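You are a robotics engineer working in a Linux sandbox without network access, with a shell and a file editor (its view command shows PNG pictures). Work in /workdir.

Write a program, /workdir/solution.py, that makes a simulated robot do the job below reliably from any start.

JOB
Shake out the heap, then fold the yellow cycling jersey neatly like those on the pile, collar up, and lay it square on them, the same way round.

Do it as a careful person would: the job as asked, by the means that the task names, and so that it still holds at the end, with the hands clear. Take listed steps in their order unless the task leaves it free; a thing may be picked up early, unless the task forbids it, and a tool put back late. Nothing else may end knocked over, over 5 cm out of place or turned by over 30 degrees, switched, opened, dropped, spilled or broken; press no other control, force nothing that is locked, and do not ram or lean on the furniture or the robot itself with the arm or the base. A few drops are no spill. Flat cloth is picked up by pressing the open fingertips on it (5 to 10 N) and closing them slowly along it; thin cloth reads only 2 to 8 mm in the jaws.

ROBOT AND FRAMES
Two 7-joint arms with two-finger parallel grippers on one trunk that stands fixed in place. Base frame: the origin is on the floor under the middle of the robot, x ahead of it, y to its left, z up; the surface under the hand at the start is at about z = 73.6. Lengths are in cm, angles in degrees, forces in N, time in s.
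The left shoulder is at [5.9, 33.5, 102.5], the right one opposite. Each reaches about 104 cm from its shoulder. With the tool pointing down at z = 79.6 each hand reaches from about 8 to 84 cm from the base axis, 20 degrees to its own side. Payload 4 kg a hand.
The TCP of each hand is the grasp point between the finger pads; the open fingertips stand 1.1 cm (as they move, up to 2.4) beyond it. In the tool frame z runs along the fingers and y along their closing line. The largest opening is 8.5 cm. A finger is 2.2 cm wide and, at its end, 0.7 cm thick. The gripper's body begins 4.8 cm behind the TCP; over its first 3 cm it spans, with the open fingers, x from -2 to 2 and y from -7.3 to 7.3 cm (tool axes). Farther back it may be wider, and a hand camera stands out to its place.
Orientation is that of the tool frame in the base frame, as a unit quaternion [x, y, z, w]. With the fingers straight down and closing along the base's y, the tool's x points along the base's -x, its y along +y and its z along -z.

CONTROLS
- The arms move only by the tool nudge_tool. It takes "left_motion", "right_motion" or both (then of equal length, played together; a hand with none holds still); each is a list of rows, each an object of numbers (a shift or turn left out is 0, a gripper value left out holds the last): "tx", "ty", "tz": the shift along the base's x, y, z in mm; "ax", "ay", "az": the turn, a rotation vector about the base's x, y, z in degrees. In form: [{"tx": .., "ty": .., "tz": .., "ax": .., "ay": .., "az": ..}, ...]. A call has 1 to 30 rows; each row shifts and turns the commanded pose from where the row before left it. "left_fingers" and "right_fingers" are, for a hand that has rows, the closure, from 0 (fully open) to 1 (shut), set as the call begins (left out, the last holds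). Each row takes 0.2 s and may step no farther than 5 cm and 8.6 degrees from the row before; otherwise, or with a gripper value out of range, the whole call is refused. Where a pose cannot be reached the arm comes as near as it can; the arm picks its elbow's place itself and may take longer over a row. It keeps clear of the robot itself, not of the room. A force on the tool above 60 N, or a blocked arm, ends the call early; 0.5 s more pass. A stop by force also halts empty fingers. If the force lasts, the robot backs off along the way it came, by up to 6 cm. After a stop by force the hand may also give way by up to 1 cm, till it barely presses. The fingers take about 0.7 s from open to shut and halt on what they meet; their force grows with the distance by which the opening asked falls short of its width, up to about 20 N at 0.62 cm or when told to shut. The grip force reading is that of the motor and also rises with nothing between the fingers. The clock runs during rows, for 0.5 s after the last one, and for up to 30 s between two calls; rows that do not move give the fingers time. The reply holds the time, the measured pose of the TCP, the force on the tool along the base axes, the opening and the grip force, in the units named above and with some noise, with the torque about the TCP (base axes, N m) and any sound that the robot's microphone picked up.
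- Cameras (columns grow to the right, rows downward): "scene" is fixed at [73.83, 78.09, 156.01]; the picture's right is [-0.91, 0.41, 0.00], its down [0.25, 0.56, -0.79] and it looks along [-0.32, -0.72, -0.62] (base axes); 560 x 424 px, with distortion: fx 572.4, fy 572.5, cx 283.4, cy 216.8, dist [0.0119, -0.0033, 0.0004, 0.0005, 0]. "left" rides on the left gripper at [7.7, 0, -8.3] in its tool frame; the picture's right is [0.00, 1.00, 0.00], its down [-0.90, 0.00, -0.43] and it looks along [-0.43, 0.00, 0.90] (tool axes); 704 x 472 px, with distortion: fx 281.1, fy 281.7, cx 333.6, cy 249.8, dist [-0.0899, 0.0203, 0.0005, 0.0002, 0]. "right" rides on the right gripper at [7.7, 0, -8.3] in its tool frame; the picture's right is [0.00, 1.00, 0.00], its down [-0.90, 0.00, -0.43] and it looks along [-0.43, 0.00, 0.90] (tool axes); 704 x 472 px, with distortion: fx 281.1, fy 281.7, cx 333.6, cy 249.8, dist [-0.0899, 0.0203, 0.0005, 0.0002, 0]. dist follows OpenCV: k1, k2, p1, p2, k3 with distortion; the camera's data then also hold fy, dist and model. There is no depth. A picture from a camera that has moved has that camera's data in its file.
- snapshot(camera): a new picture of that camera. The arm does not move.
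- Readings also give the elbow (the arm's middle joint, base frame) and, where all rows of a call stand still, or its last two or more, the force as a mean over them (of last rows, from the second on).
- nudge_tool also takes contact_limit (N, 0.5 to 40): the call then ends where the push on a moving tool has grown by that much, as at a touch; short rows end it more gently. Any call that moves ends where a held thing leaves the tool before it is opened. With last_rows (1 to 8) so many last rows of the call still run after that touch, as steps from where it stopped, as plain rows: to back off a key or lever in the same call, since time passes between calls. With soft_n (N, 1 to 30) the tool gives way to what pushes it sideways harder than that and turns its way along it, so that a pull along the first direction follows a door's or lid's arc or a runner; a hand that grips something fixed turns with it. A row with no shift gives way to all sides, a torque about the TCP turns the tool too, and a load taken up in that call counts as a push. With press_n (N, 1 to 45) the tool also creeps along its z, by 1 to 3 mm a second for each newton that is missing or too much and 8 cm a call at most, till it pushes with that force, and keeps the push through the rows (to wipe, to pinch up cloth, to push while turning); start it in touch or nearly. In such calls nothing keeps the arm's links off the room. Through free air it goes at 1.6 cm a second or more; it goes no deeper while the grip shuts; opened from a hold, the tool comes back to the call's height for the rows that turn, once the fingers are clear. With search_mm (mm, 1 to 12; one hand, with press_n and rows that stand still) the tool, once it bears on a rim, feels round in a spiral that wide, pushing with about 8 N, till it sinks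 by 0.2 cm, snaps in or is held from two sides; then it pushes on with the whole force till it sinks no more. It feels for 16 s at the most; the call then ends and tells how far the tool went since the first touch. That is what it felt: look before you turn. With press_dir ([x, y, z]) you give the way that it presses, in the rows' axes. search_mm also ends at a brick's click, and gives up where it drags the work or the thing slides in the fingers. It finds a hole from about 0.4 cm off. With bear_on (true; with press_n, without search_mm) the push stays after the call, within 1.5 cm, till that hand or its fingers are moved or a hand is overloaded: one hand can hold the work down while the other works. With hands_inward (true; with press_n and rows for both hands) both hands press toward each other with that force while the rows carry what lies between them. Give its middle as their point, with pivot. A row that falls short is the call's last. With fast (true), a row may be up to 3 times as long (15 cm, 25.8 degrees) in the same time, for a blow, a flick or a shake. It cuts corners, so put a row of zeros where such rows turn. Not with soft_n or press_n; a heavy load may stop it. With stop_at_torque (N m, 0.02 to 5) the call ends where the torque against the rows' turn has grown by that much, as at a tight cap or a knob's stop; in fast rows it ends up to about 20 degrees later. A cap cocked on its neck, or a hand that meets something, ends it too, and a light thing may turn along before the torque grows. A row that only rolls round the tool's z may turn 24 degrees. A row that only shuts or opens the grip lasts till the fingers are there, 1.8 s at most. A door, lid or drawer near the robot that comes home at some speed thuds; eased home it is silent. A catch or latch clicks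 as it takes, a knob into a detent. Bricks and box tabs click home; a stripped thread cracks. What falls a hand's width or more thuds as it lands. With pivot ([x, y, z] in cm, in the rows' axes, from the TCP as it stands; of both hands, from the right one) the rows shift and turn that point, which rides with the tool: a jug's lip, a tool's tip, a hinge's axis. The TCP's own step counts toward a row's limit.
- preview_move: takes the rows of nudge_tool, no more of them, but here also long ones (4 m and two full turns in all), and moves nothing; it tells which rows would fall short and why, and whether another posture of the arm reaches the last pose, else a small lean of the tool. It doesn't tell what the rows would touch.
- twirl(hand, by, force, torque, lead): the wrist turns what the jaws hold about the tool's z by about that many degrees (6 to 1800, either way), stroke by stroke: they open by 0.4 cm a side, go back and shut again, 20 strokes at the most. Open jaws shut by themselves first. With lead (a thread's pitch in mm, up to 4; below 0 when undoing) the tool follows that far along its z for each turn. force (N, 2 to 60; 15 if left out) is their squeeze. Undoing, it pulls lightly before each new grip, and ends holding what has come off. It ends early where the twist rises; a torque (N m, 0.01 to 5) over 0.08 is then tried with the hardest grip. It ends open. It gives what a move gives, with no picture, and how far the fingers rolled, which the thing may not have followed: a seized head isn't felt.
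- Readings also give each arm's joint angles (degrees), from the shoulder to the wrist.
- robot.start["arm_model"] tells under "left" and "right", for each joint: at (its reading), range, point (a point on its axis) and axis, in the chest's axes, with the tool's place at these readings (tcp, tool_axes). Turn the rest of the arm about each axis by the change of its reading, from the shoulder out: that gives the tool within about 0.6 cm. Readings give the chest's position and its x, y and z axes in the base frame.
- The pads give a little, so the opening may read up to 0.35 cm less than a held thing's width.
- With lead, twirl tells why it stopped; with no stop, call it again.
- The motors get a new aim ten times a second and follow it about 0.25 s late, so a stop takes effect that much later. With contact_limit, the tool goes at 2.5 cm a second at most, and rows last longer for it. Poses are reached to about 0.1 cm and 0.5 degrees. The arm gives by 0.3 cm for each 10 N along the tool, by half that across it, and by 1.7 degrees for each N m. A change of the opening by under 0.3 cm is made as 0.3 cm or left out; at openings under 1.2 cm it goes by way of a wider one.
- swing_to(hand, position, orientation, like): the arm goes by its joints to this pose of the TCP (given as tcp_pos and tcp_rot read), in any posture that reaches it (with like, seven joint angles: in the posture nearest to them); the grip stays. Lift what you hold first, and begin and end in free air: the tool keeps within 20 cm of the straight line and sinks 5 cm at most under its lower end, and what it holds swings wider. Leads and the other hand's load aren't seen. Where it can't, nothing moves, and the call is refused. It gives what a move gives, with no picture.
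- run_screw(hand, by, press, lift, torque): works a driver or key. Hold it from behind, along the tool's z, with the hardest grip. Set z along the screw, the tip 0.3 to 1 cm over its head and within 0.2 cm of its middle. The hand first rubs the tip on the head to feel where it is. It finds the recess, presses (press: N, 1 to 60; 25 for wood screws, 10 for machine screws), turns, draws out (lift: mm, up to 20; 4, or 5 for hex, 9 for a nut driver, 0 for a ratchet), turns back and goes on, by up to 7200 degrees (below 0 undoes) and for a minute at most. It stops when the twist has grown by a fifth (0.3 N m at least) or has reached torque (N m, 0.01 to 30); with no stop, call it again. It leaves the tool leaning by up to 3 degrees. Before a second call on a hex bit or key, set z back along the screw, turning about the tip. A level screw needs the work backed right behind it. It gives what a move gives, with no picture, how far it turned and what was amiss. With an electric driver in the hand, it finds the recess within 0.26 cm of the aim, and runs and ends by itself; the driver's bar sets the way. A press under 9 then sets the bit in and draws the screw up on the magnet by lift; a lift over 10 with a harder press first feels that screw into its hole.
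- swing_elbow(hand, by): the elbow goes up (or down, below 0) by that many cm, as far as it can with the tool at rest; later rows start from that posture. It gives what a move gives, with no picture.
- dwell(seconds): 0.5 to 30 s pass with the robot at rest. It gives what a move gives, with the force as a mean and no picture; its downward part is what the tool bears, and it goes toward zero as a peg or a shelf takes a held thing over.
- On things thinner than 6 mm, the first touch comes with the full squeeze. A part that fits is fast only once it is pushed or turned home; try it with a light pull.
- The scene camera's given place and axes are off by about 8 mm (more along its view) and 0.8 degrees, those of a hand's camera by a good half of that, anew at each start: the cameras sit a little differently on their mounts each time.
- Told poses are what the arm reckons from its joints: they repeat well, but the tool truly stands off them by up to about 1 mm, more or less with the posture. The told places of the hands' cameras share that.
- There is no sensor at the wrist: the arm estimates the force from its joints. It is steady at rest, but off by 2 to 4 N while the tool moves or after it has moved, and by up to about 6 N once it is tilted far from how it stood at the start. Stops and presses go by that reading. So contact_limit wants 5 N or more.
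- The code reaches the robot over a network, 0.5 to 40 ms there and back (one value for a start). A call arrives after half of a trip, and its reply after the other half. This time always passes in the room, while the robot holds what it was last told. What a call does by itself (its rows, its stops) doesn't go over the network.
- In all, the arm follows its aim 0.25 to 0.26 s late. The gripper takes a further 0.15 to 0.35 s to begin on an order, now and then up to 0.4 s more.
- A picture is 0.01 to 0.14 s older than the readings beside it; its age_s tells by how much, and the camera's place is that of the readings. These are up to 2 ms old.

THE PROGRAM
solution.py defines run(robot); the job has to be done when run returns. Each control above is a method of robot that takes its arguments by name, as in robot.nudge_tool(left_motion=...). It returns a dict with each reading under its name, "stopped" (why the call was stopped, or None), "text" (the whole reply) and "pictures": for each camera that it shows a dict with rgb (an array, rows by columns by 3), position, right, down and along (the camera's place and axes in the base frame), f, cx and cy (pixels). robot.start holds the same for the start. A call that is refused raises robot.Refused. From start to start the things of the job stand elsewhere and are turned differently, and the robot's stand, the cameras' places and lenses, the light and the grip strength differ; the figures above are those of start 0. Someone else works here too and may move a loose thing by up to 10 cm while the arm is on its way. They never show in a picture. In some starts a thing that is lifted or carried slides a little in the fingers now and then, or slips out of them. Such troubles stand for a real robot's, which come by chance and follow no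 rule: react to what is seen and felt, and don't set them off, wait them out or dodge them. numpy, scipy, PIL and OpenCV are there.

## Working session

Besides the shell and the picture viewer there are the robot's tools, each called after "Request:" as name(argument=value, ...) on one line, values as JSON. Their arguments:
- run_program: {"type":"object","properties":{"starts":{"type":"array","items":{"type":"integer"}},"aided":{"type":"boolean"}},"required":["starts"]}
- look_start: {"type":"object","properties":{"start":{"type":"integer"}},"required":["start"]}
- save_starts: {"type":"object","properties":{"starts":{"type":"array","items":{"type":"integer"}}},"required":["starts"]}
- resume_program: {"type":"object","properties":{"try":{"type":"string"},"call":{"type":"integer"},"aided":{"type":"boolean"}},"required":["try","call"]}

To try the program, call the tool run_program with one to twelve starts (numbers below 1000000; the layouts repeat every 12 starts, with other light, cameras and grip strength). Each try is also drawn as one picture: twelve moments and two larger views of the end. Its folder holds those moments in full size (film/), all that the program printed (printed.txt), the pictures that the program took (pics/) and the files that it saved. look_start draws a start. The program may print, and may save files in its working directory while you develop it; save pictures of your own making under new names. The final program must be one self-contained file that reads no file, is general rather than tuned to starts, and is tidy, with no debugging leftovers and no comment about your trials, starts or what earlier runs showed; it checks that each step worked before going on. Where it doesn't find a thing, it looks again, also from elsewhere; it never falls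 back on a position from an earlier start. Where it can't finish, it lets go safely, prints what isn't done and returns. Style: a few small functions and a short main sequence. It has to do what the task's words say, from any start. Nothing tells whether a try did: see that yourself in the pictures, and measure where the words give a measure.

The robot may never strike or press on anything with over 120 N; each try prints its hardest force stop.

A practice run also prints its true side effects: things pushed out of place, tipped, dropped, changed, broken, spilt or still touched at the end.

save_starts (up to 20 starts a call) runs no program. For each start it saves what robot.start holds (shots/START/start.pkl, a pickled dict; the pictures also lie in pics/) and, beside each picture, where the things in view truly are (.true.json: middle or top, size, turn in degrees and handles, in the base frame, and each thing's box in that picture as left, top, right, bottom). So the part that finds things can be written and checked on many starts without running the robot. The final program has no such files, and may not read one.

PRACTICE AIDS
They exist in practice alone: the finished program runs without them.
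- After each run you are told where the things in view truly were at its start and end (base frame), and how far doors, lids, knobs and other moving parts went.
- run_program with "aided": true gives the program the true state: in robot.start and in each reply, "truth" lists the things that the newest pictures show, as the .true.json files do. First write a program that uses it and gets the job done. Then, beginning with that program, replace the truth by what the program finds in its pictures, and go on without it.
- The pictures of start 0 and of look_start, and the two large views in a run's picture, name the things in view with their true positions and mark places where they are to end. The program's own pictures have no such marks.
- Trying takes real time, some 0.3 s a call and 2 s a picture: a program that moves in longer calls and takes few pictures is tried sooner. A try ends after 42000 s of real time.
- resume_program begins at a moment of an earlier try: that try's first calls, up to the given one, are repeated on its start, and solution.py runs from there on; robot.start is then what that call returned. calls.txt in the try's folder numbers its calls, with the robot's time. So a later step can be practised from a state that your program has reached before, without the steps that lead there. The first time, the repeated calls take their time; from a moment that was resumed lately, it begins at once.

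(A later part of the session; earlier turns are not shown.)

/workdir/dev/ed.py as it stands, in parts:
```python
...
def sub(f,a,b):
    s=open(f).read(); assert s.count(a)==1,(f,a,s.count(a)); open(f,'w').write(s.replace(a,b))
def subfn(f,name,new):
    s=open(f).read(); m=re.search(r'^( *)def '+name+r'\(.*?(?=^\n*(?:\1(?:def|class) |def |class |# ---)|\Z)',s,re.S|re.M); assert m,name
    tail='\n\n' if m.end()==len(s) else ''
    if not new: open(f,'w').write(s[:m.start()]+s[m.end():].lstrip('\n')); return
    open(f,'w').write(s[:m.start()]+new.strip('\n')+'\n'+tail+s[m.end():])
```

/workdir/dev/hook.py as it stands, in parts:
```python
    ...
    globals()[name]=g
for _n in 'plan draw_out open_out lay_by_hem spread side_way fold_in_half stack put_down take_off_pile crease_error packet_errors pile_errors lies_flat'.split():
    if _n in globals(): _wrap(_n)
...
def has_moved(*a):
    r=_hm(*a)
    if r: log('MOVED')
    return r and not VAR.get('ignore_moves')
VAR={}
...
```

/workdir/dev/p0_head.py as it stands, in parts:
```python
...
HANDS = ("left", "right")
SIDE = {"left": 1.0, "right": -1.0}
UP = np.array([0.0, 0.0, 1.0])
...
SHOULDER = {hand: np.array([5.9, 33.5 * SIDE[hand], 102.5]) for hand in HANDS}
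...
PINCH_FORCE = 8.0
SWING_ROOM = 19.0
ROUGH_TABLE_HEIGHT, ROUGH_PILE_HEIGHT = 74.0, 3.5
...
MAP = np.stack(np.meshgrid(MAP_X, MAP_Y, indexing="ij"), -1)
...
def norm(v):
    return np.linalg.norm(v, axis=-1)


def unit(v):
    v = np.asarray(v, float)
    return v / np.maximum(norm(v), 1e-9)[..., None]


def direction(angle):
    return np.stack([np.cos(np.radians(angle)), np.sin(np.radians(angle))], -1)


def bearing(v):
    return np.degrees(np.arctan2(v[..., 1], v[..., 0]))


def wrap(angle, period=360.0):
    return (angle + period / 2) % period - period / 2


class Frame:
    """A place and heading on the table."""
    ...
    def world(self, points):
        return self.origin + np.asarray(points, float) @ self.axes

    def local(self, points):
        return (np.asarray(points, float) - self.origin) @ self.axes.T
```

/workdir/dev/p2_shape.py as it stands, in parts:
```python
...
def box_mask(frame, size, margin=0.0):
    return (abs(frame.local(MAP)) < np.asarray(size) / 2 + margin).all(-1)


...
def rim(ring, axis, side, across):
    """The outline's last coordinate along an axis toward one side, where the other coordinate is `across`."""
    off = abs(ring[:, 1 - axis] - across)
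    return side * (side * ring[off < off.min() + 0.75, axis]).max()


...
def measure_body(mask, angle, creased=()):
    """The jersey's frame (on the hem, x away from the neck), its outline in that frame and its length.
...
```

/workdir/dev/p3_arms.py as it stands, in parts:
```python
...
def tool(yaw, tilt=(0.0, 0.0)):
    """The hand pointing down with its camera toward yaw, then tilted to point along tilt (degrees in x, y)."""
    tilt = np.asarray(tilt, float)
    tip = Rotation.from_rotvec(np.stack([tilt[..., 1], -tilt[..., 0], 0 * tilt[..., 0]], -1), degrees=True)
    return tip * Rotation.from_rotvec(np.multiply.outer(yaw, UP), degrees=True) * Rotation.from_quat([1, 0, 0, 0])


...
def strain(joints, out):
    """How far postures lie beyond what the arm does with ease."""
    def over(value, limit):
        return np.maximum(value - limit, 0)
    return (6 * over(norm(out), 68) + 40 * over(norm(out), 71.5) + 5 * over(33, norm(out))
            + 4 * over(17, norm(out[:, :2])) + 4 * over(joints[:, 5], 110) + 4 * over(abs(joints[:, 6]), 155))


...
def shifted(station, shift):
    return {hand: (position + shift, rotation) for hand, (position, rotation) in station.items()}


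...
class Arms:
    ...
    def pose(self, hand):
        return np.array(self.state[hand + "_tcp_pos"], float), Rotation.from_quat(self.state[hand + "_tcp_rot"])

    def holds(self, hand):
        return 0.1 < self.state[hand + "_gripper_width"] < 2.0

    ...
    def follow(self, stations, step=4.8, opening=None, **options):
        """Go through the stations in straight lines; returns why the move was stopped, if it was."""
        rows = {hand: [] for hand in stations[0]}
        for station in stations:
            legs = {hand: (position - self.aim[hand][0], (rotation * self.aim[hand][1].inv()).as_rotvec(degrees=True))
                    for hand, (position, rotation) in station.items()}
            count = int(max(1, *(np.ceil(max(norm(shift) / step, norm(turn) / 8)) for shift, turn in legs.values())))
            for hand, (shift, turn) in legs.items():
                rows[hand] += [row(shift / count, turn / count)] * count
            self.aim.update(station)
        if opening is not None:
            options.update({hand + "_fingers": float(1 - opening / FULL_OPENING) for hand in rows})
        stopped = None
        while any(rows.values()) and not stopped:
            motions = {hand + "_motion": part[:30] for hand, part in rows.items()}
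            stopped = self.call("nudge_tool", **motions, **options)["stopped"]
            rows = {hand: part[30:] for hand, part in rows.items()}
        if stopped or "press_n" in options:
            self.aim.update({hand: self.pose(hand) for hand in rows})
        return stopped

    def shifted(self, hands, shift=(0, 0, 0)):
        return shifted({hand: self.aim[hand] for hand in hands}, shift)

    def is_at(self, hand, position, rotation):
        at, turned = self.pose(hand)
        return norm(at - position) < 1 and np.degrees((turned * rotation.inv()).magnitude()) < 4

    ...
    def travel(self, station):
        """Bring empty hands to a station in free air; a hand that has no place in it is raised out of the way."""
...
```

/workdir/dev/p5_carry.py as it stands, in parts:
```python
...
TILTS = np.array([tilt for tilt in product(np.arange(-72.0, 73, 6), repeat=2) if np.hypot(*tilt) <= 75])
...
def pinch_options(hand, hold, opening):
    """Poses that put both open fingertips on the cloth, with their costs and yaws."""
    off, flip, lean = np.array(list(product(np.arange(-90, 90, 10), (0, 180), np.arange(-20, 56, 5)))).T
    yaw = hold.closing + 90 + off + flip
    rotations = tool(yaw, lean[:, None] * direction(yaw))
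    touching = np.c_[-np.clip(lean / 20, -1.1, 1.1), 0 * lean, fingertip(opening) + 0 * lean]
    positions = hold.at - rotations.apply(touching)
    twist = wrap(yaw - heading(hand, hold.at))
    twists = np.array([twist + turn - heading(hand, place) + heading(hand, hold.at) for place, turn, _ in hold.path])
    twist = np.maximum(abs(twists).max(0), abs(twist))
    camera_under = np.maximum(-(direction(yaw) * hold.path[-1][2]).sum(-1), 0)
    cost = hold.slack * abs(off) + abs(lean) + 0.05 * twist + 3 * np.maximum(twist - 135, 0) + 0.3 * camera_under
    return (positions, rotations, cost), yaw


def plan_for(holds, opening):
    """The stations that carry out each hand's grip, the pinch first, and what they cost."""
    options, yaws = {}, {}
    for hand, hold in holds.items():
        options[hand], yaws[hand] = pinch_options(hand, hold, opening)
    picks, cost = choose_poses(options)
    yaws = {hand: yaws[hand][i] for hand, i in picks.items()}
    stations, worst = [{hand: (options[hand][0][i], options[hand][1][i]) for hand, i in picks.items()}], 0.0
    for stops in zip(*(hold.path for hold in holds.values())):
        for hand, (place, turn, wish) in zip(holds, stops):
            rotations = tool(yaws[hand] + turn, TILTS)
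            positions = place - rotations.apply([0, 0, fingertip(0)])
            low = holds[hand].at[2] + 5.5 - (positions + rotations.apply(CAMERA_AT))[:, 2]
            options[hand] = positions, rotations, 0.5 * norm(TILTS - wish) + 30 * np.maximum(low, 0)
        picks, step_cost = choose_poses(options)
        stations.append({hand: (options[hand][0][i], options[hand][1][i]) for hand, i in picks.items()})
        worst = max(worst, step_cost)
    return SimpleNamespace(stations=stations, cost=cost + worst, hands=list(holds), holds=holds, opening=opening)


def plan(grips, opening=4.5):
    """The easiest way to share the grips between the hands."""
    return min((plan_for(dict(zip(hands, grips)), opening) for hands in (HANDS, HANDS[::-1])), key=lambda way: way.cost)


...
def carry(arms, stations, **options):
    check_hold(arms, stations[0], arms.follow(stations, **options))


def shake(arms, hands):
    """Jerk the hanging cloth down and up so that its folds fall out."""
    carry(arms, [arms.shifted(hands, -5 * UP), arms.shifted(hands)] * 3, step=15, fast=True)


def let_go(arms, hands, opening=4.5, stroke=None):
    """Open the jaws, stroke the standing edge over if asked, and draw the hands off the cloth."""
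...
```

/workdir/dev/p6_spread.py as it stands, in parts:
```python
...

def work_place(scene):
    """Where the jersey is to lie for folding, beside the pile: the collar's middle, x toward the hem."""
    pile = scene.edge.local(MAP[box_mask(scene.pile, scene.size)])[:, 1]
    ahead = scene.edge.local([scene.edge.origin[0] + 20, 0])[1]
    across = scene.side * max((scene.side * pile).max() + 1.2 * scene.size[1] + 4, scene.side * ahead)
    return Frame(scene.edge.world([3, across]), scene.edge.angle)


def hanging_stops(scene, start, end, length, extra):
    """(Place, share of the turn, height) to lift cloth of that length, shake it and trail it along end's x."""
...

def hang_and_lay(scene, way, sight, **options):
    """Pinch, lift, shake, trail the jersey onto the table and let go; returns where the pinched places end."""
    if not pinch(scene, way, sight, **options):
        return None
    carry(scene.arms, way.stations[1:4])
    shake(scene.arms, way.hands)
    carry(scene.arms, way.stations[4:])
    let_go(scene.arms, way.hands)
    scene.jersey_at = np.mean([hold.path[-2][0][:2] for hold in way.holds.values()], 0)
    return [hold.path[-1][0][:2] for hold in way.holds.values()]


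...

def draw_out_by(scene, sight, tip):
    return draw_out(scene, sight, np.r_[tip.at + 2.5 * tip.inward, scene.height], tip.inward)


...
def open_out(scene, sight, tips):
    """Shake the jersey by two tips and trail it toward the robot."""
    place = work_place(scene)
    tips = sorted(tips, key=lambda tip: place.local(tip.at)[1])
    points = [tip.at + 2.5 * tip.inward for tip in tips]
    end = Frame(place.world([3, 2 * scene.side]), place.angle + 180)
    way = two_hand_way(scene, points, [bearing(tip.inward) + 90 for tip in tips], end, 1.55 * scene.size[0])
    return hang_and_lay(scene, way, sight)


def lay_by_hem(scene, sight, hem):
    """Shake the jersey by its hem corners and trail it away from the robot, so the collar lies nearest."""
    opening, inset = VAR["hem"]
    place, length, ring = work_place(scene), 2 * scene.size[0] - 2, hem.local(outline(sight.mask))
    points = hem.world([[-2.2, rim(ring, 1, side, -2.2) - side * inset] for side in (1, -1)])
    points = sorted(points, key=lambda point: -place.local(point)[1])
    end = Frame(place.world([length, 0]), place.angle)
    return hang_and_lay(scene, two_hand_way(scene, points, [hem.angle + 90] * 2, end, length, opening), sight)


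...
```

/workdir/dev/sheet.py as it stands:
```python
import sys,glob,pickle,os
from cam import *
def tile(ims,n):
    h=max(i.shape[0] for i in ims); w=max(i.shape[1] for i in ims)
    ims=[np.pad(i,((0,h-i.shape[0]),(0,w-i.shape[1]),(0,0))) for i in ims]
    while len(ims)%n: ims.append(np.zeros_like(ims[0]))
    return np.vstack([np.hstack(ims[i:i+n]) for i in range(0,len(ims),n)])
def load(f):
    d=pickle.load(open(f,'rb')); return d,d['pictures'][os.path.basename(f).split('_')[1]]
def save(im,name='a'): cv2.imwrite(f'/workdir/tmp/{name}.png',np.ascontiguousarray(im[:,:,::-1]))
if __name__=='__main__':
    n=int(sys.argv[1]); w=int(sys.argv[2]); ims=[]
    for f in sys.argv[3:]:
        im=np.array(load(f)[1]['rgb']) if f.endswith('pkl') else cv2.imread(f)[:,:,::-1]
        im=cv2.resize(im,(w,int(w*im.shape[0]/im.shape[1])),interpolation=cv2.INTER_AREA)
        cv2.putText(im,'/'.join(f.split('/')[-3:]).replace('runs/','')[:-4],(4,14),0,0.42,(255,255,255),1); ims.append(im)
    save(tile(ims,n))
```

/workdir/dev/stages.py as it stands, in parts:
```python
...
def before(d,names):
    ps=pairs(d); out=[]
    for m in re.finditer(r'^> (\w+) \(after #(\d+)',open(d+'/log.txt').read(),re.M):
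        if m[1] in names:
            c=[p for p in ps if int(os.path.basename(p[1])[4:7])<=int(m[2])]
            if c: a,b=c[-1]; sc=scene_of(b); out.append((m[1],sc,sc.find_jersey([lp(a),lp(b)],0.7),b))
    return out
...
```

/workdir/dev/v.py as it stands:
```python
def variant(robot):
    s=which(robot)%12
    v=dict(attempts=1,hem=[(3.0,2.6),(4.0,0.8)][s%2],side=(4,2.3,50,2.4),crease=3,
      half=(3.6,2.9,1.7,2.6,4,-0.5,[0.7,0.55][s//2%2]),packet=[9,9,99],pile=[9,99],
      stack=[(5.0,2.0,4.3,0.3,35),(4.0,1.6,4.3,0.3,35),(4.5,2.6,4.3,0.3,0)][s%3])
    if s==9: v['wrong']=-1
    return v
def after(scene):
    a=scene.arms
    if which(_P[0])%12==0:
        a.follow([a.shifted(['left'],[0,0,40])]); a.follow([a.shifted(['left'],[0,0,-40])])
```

View /workdir/tmp/b.png

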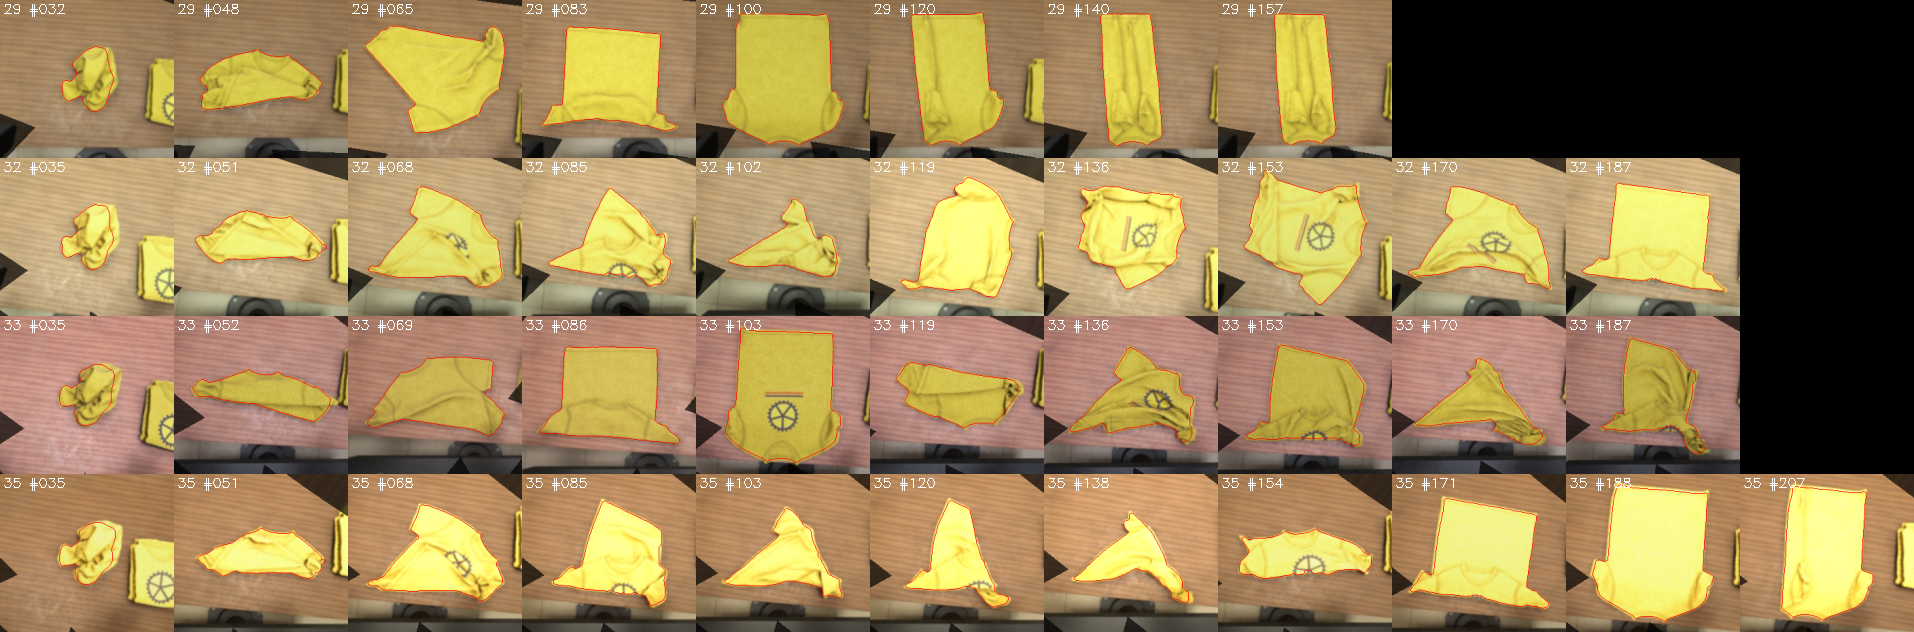

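View /workdir/tmp/a.png

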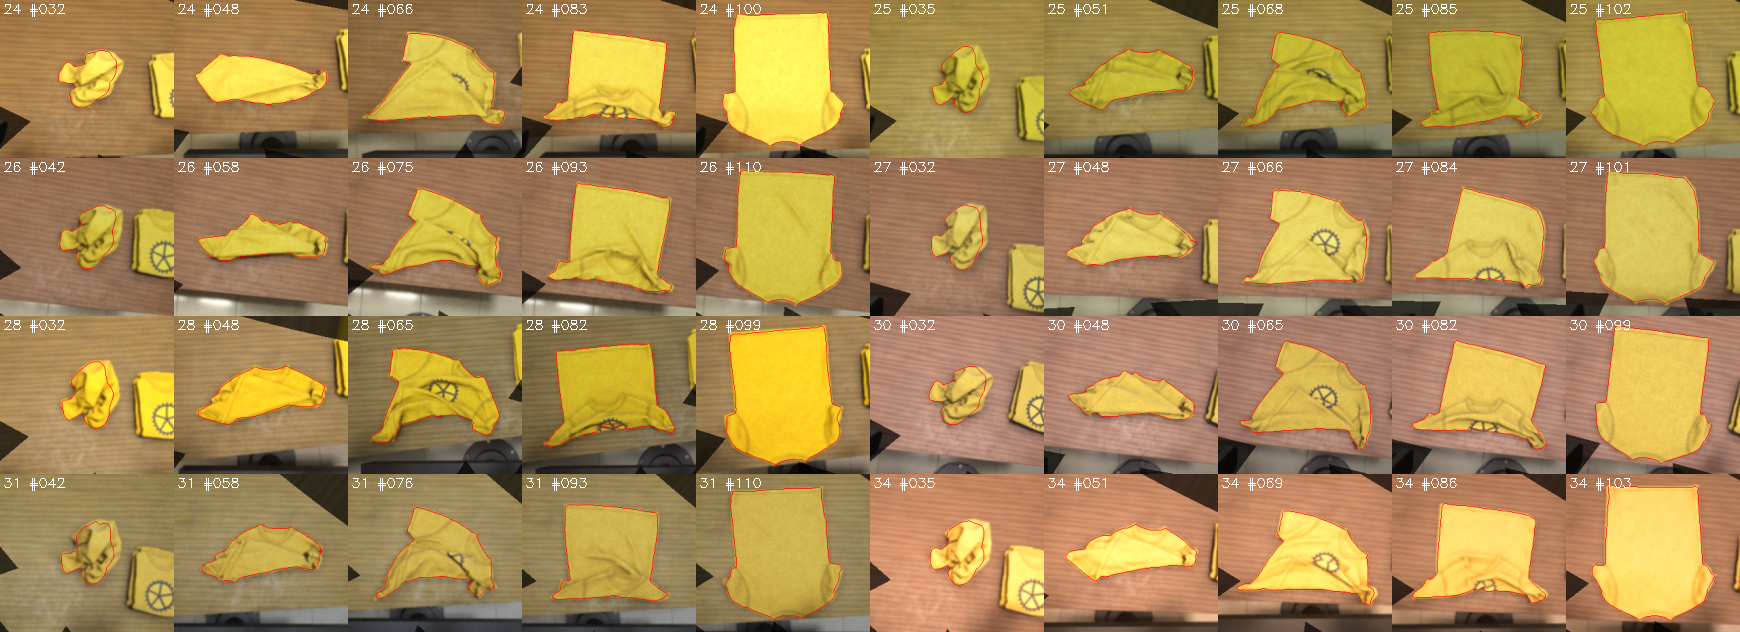

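```bash
cd /workdir/dev; ls ../runs/014_start31/film; python3 - <<'E'
from lib import *
ims=[]
for s in (31,34,35):
    for f in sorted(glob.glob(f'../runs/014_start{s}/film/*'))[-2:]:
        im=cv2.imread(f)[:,:,::-1]; print(im.shape); ims.append(cv2.resize(im,(640,480)))
save(tile(ims,2))
T=pickle.load(open('../runs/014_start31/snap193_right_.pkl','rb'))['truth']
for t in T: print(t)
E
grep -A3 "#17[678] " ../runs/014_start31/log.txt | cut -c1-150
```

```text
00_0s.png
01_21s.png
02_48s.png
03_70s.png
04_98s.png
05_123s.png
06_158s.png
07_192s.png
08_241s.png
09_287s.png
10_361s.png
11_401s.png
(400, 640, 3)
(400, 640, 3)
(400, 640, 3)
(400, 640, 3)
(400, 640, 3)
(400, 640, 3)
{'name': 'yellow cycling jersey', 'centre': [43.3, -49.0, 80.3], 'corners': [[31.2, -58.2, 79.1], [53.1, -61.1, 79.8], [57.3, -40.5, 79.6], [34.7, -37.0, 80.4]], 'top_z': 82.7, 'own_corners': [[57.1, -45.8, 80.0], [53.3, -55.2, 79.9], [40.9, -55.5, 79.9], [38.9, -41.5, 80.0]], 'lies_open': 0.29, 'neck': [53.9, -49.9, 79.6]}
{'name': 'folded yellow jersey', 'centre': [44.7, -49.1, 78.0], 'size': [21.5, 24.4, 2.1], 'yaw': -99.0, 'tilt': 0, 'foot_top_z': [77.0, 79.0]}
{'name': 'folded yellow jersey', 'centre': [45.7, -49.3, 75.9], 'size': [21.5, 24.4, 2.1], 'yaw': -102.0, 'tilt': 0, 'foot_top_z': [74.7, 77.1]}
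  #176 [4407s t=368.0] nudge_tool {'left_motion': 5, 'right_motion': 5, 'left_fingers': 0.5294117647058824, 'right_fingers': 0.5294117647058824}  
      left: [64.83, 11.67, 78.19] w=3.97 F=[-1.7, -0.7, -0.2] q=[20, 58, 1, 63, -1, 60, -25] 
      right: [66.67, -6.6, 78.24] w=4.0 F=[0.4, -1.0, 1.1] q=[24, 63, 1, 51, 0, 67, -18]
  #177 [4483s t=369.3] nudge_tool {'left_motion': 4, 'right_motion': 4, 'press_n': 8.0}  
      left: [64.86, 11.59, 77.65] w=4.03 F=[-1.5, -0.1, 7.0] q=[20, 58, 1, 63, -2, 59, -25] 
      right: [66.72, -6.49, 77.84] w=4.03 F=[-2.5, 0.0, 6.1] q=[24, 63, 0, 51, -1, 66, -17]
  #178 [4584s t=370.6] nudge_tool {'left_motion': 1, 'right_motion': 1, 'press_n': 8.0, 'left_fingers': 1.0, 'right_fingers': 1.0}  
      left: [64.97, 11.29, 77.88] w=0.72 F=[-0.4, -2.9, 7.9] q=[20, 58, 1, 63, -2, 58, -25] 
      right: [66.8, -6.31, 78.02] w=0.64 F=[-1.0, 2.8, 7.3] q=[24, 63, 0, 50, -1, 66, -17]
  #181 peek ([[70.0, 8.2, 76.7], [69.6, -2.0, 75.6], [57.9, -4.9, 75.8], [51.8, 7.8, 75.8]], [68.4, 3.7, 75.9], 0.28, 78.5)
```

View /workdir/tmp/a.png

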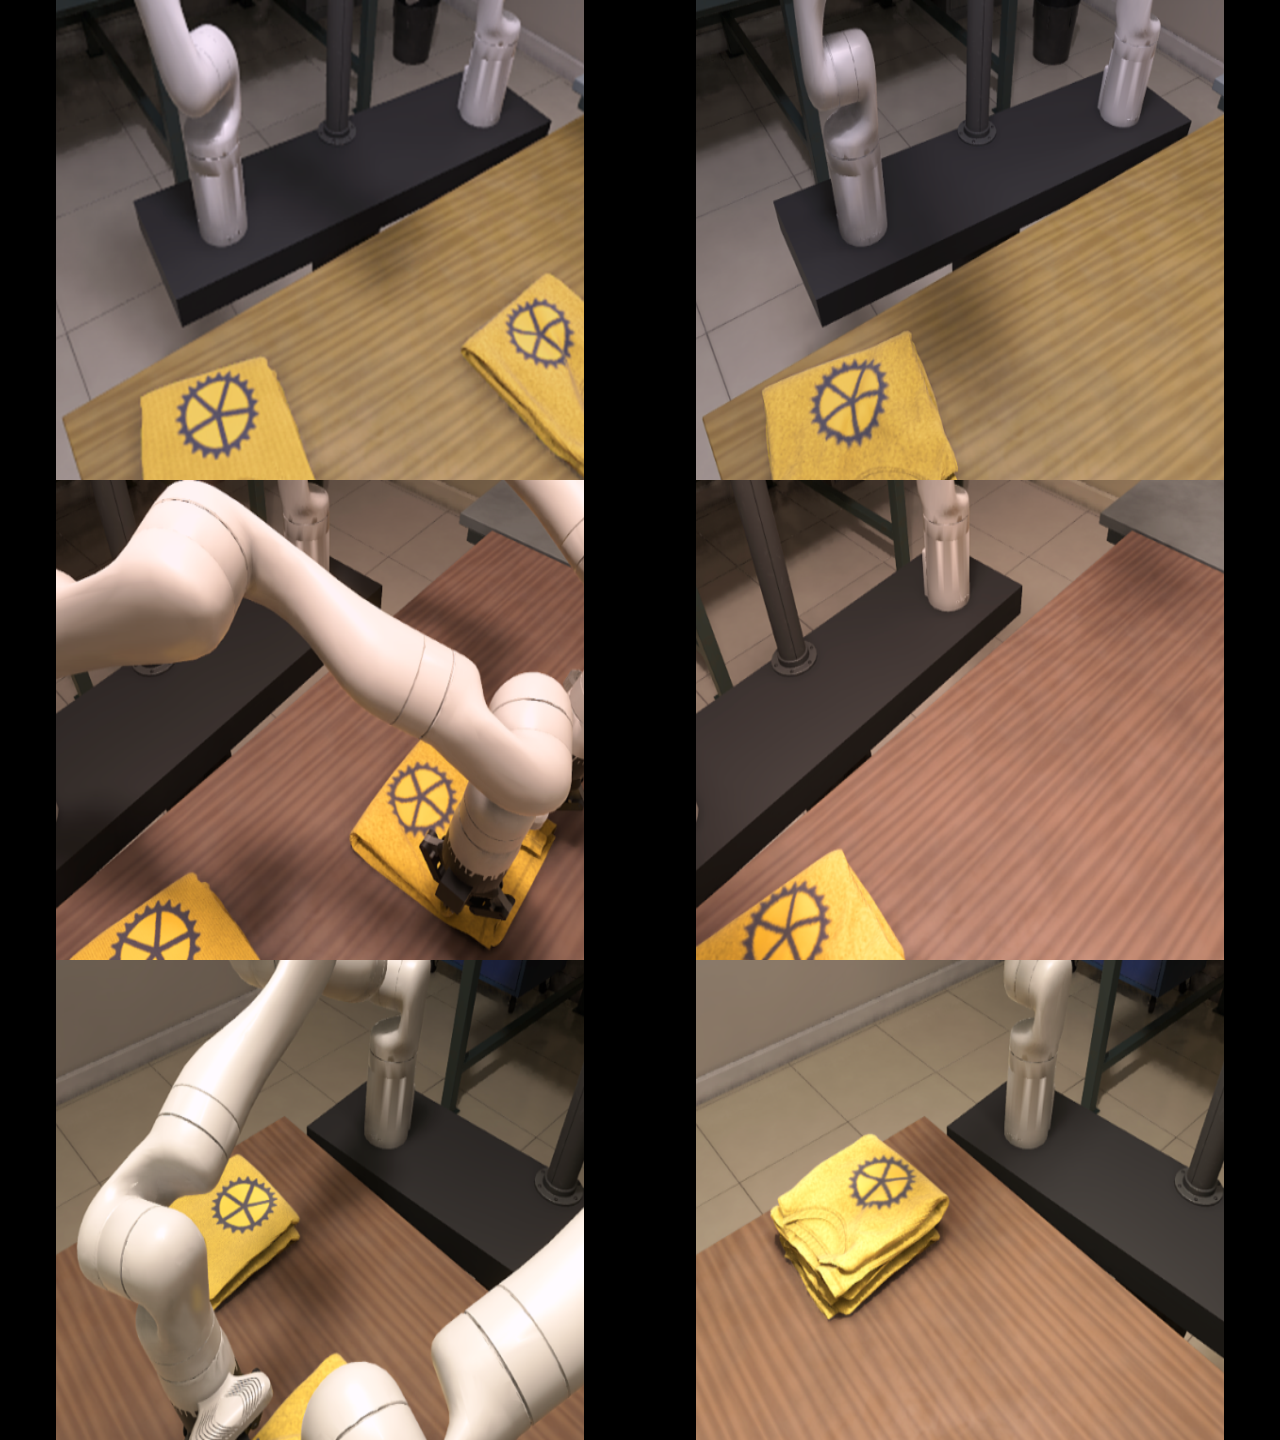

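```bash
cd /workdir/dev; mkdir -p bak14; cp p[0-9]_*.py v.py hook.py bak14/; cat > /tmp/e.py <<'E'
import sys; sys.path.insert(0,'/workdir/dev')
from ed import *
# arms
sub('p3_arms.py','''+ 5 * over(33, norm(out))
            + 4''','''+ 5 * over(33, norm(out)) + 40 * over(27, norm(out))
            + 4''')
sub('p3_arms.py','''        if stopped or "press_n" in options:
            self.aim.update({hand: self.pose(hand) for hand in rows})
''','''        for hand in rows:
            if stopped or "press_n" in options or not self.is_at(hand, *self.aim[hand]):
                self.aim[hand] = self.pose(hand)
''')
sub('p3_arms.py','''    def holds(self, hand):
        return 0.1 <''','''    def holds(self, hand, least=0.1):
        return least <''')
# carry
subfn('p5_carry.py','grip','''
def grip(at, closing, path, slack=0.5, dip=0.0, slide=0.0, keep=0):
    """A pinch at a place on the table, the jaws closing along a bearing, and the way to carry it.

    The path lists (place of the fingertips, turn of the cloth so far, wished tilt of the hand);
    slack is the cost for each degree that the jaws close off that bearing, and dip tilts the hand
    so that the finger that closes along the bearing stands lower than the other.
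    """
    return SimpleNamespace(at=np.asarray(at, float), closing=closing, path=path, slack=slack, dip=dip, slide=slide, keep=keep)
''')
sub('p5_carry.py','''    rotations = tool(yaw, lean[:, None] * direction(yaw))
''','''    dip = tool(0, hold.dip * direction(hold.closing + off)) * tool(0).inv()
    rotations = dip * tool(yaw, lean[:, None] * direction(yaw))
''')
sub('p5_carry.py','''positions = hold.at - rotations.apply(touching)''','''positions = hold.at - rotations.apply(touching) + (opening / 2 + 0.7) * np.sin(np.radians(hold.dip)) * UP''')
sub('p5_carry.py','''            rotations = tool(yaws[hand] + turn, TILTS)
''','''            wish = wish + holds[hand].keep * np.array([60 * stations[0][hand][1].apply(UP)[0], 0])
            rotations = tool(yaws[hand] + turn, TILTS)
''')
subfn('p5_carry.py','pinch','''
def pinch(scene, way, sight, hover=12.0, thickness=0.6, least=0.1):
    """Press the open fingertips on the cloth and close them; tells whether all the hands hold it."""
    arms, start, press = scene.arms, way.stations[0], {"press_n": PINCH_FORCE, "press_dir": [0, 0, -1]}
    arms.travel(shifted(start, hover * UP))
    if sight and any(has_moved(scene, sight, hand, hold.at) for hand, hold in way.holds.items()):
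        return False
    stopped = arms.follow([shifted(start, (thickness + height) * UP) for height in (4, 2, 0.8, 0)], opening=way.opening)
    for _ in range(3):
        stopped = stopped or arms.follow([arms.shifted(way.hands)] * 4, **press)
        if all(arms.state[hand + "_ft_force"][2] > 0.7 * PINCH_FORCE for hand in way.hands):
            break
    if any(hold.slide for hold in way.holds.values()):
        slid = {hand: (arms.aim[hand][0] + np.r_[hold.slide * direction(hold.closing), 0], arms.aim[hand][1]) for hand, hold in way.holds.items()}
        stopped = stopped or arms.follow([slid], step=0.6, **press)
    stopped = stopped or arms.follow([arms.shifted(way.hands)], opening=0, **press)
    if not stopped and all(arms.holds(hand, least) for hand in way.hands):
        return True
    let_go(arms, way.hands)
    return False
''')
open('p5_carry.py','a').write('')
sub('p5_carry.py','''def shake(arms, hands):''','''def pull_taut(arms, stations):
    """Draw the hands apart till the cloth between them pulls; returns the stations widened to match."""
    apart = arms.aim["left"][0] - arms.aim["right"][0]
    hand = min(HANDS, key=lambda hand: norm(arms.aim[hand][0] - SHOULDER[hand]))
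    arms.follow([arms.shifted([hand], SIDE[hand] * 10 * unit(apart))], contact_limit=VAR["taut"][0])
    gain = (norm(arms.aim["left"][0] - arms.aim["right"][0]) - norm(apart) - VAR["taut"][1]) / 2 * unit(apart)
    return [{hand: (position + SIDE[hand] * gain, rotation) for hand, (position, rotation) in station.items()}
            for station in stations]


def shake(arms, hands):''')
# spread
subfn('p6_spread.py','work_place','''
def work_place(scene):
    """Where the jersey is to lie for folding, beside the pile: the collar's middle, x toward the hem."""
    pile = scene.edge.local(MAP[box_mask(scene.pile, scene.size)])[:, 1]
    ahead = scene.edge.local([scene.edge.origin[0] + 20, 0])[1]
    across = scene.side * max((scene.side * pile).max() + 1.2 * scene.size[1] + 4, scene.side * ahead)
    along = max(3, NEAREST_WORK - scene.edge.world([0, across])[0])
    return Frame(scene.edge.world([along, across]), scene.edge.angle)
''')
sub('p0_head.py','SWING_ROOM = 19.0','SWING_ROOM, NEAREST_WORK = 19.0, 29.0')
subfn('p6_spread.py','hang_and_lay','''
def hang_and_lay(scene, way, sight, taut=False, **options):
    """Pinch, lift, shake, trail the jersey onto the table and let go; returns where the pinched places end."""
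    if not pinch(scene, way, sight, **options):
        return None
    arms, stations = scene.arms, way.stations
    carry(arms, stations[1:4])
    if taut:
        stations = pull_taut(arms, stations)
        carry(arms, stations[3:4])
    shake(arms, way.hands)
    carry(arms, stations[4:])
    let_go(arms, way.hands)
    scene.jersey_at = np.mean([hold.path[-2][0][:2] for hold in way.holds.values()], 0)
    return [stations[-1][hand][0][:2] for hand in way.hands]
''')
subfn('p6_spread.py','draw_out','''
def draw_out(scene, sight, at, inward, side, **options):
    """Shake the jersey by one place and trail it along the table to one side, which brings its far ends out."""
    place = work_place(scene)
    end = Frame(place.world([17, side * 21]), place.angle + side * 90)
    turn = wrap(end.angle - bearing(inward), 180)
    path = [(np.r_[point, scene.height + height], share * turn, 0)
            for point, share, height in hanging_stops(scene, at[:2], end, 2.3 * scene.size[0], 15)]
    return hang_and_lay(scene, plan([grip(at, bearing(inward) + 90, path, 0.2)]), sight, hover=17, **options)
''')
subfn('p6_spread.py','draw_out_by','''
def draw_out_by(scene, sight, tip, side):
    return draw_out(scene, sight, np.r_[tip.at + 2.5 * tip.inward, scene.height], tip.inward, side)
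''')
sub('p6_spread.py','''1.55 * scene.size[0])
    return hang_and_lay(scene, way, sight)''','''1.55 * scene.size[0])
    return hang_and_lay(scene, way, sight, taut=True)''')
sub('p6_spread.py','''    opening, inset = VAR["hem"]
''','')
sub('p6_spread.py','side * inset]','side * 2.6]')
sub('p6_spread.py','end, length, opening), sight)','end, length, 3.0), sight)')
E
python3 /tmp/e.py; cat > t9.py <<'E'
from lib import *
import re
from stages import before
for d in sorted(glob.glob('../runs/014_start*')):
    r=before(d,['side_way'])[:1]
    for n,sc,si,f in r:
        body,ring,L=measure_body(si.mask,sc.edge.angle)
        print(d[-2:],round(L,1),[[round(s*rim(ring,1,s,x),1) for x in (-1.5,-3,-6,-12,-20,-30,-33,-35.5,-38,-41)] for s in (1,-1)])
E
python3 t9.py | sed 's/np.float64//g; s/[()]//g'
```

```text
24 48.3 [[16.6, 16.9, 17.4, 17.6, 17.6, 22.1, 22.3, 21.2, 20.9, 19.8], [17.3, 17.6, 17.4, 17.4, 17.4, 19.4, 21.9, 22.0, 20.7, 19.8]]
25 47.6 [[17.0, 17.1, 17.1, 17.1, 17.2, 21.3, 22.7, 21.5, 20.1, 17.9], [16.1, 16.0, 17.2, 17.3, 17.3, 21.2, 22.7, 22.4, 20.7, 19.3]]
26 48.3 [[17.1, 17.2, 17.4, 17.5, 17.5, 21.6, 21.8, 20.3, 20.0, 18.2], [17.7, 17.8, 17.6, 17.5, 17.3, 18.1, 21.4, 21.7, 21.5, 19.7]]
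27 47.3 [[16.1, 16.1, 16.3, 16.7, 16.6, 19.6, 20.7, 19.5, 18.6, 17.1], [12.9, 14.2, 15.9, 17.3, 17.6, 21.6, 23.5, 22.2, 20.4, 19.2]]
28 48.9 [[17.2, 17.5, 17.7, 17.6, 17.5, 21.5, 21.8, 22.2, 21.4, 19.9], [17.8, 17.9, 17.9, 17.6, 17.4, 20.5, 19.8, 19.1, 19.4, 19.1]]
29 48.0 [[16.0, 16.7, 17.3, 17.4, 17.4, 20.3, 22.3, 22.0, 21.2, 19.6], [16.8, 17.1, 17.2, 17.4, 17.6, 20.0, 22.2, 21.6, 20.9, 19.7]]
30 48.1 [[17.5, 17.5, 17.5, 17.5, 17.5, 21.2, 20.6, 20.3, 19.7, 18.3], [17.4, 17.5, 17.6, 17.5, 17.3, 20.2, 21.9, 21.4, 20.4, 19.1]]
31 47.8 [[16.6, 16.9, 17.0, 16.9, 16.9, 20.1, 21.7, 21.2, 20.7, 18.2], [16.8, 16.8, 16.7, 17.2, 17.2, 21.2, 20.8, 20.0, 18.9, 18.0]]
34 48.8 [[16.4, 16.2, 16.7, 17.0, 17.7, 22.8, 22.4, 20.8, 19.7, 18.7], [16.6, 16.6, 16.6, 17.0, 17.4, 20.2, 22.0, 21.1, 19.9, 18.8]]
35 47.9 [[16.7, 17.0, 17.3, 17.5, 17.5, 22.1, 22.4, 21.6, 20.3, 19.3], [17.2, 17.2, 17.1, 17.4, 17.6, 21.8, 21.4, 20.0, 19.8, 18.6]]
```

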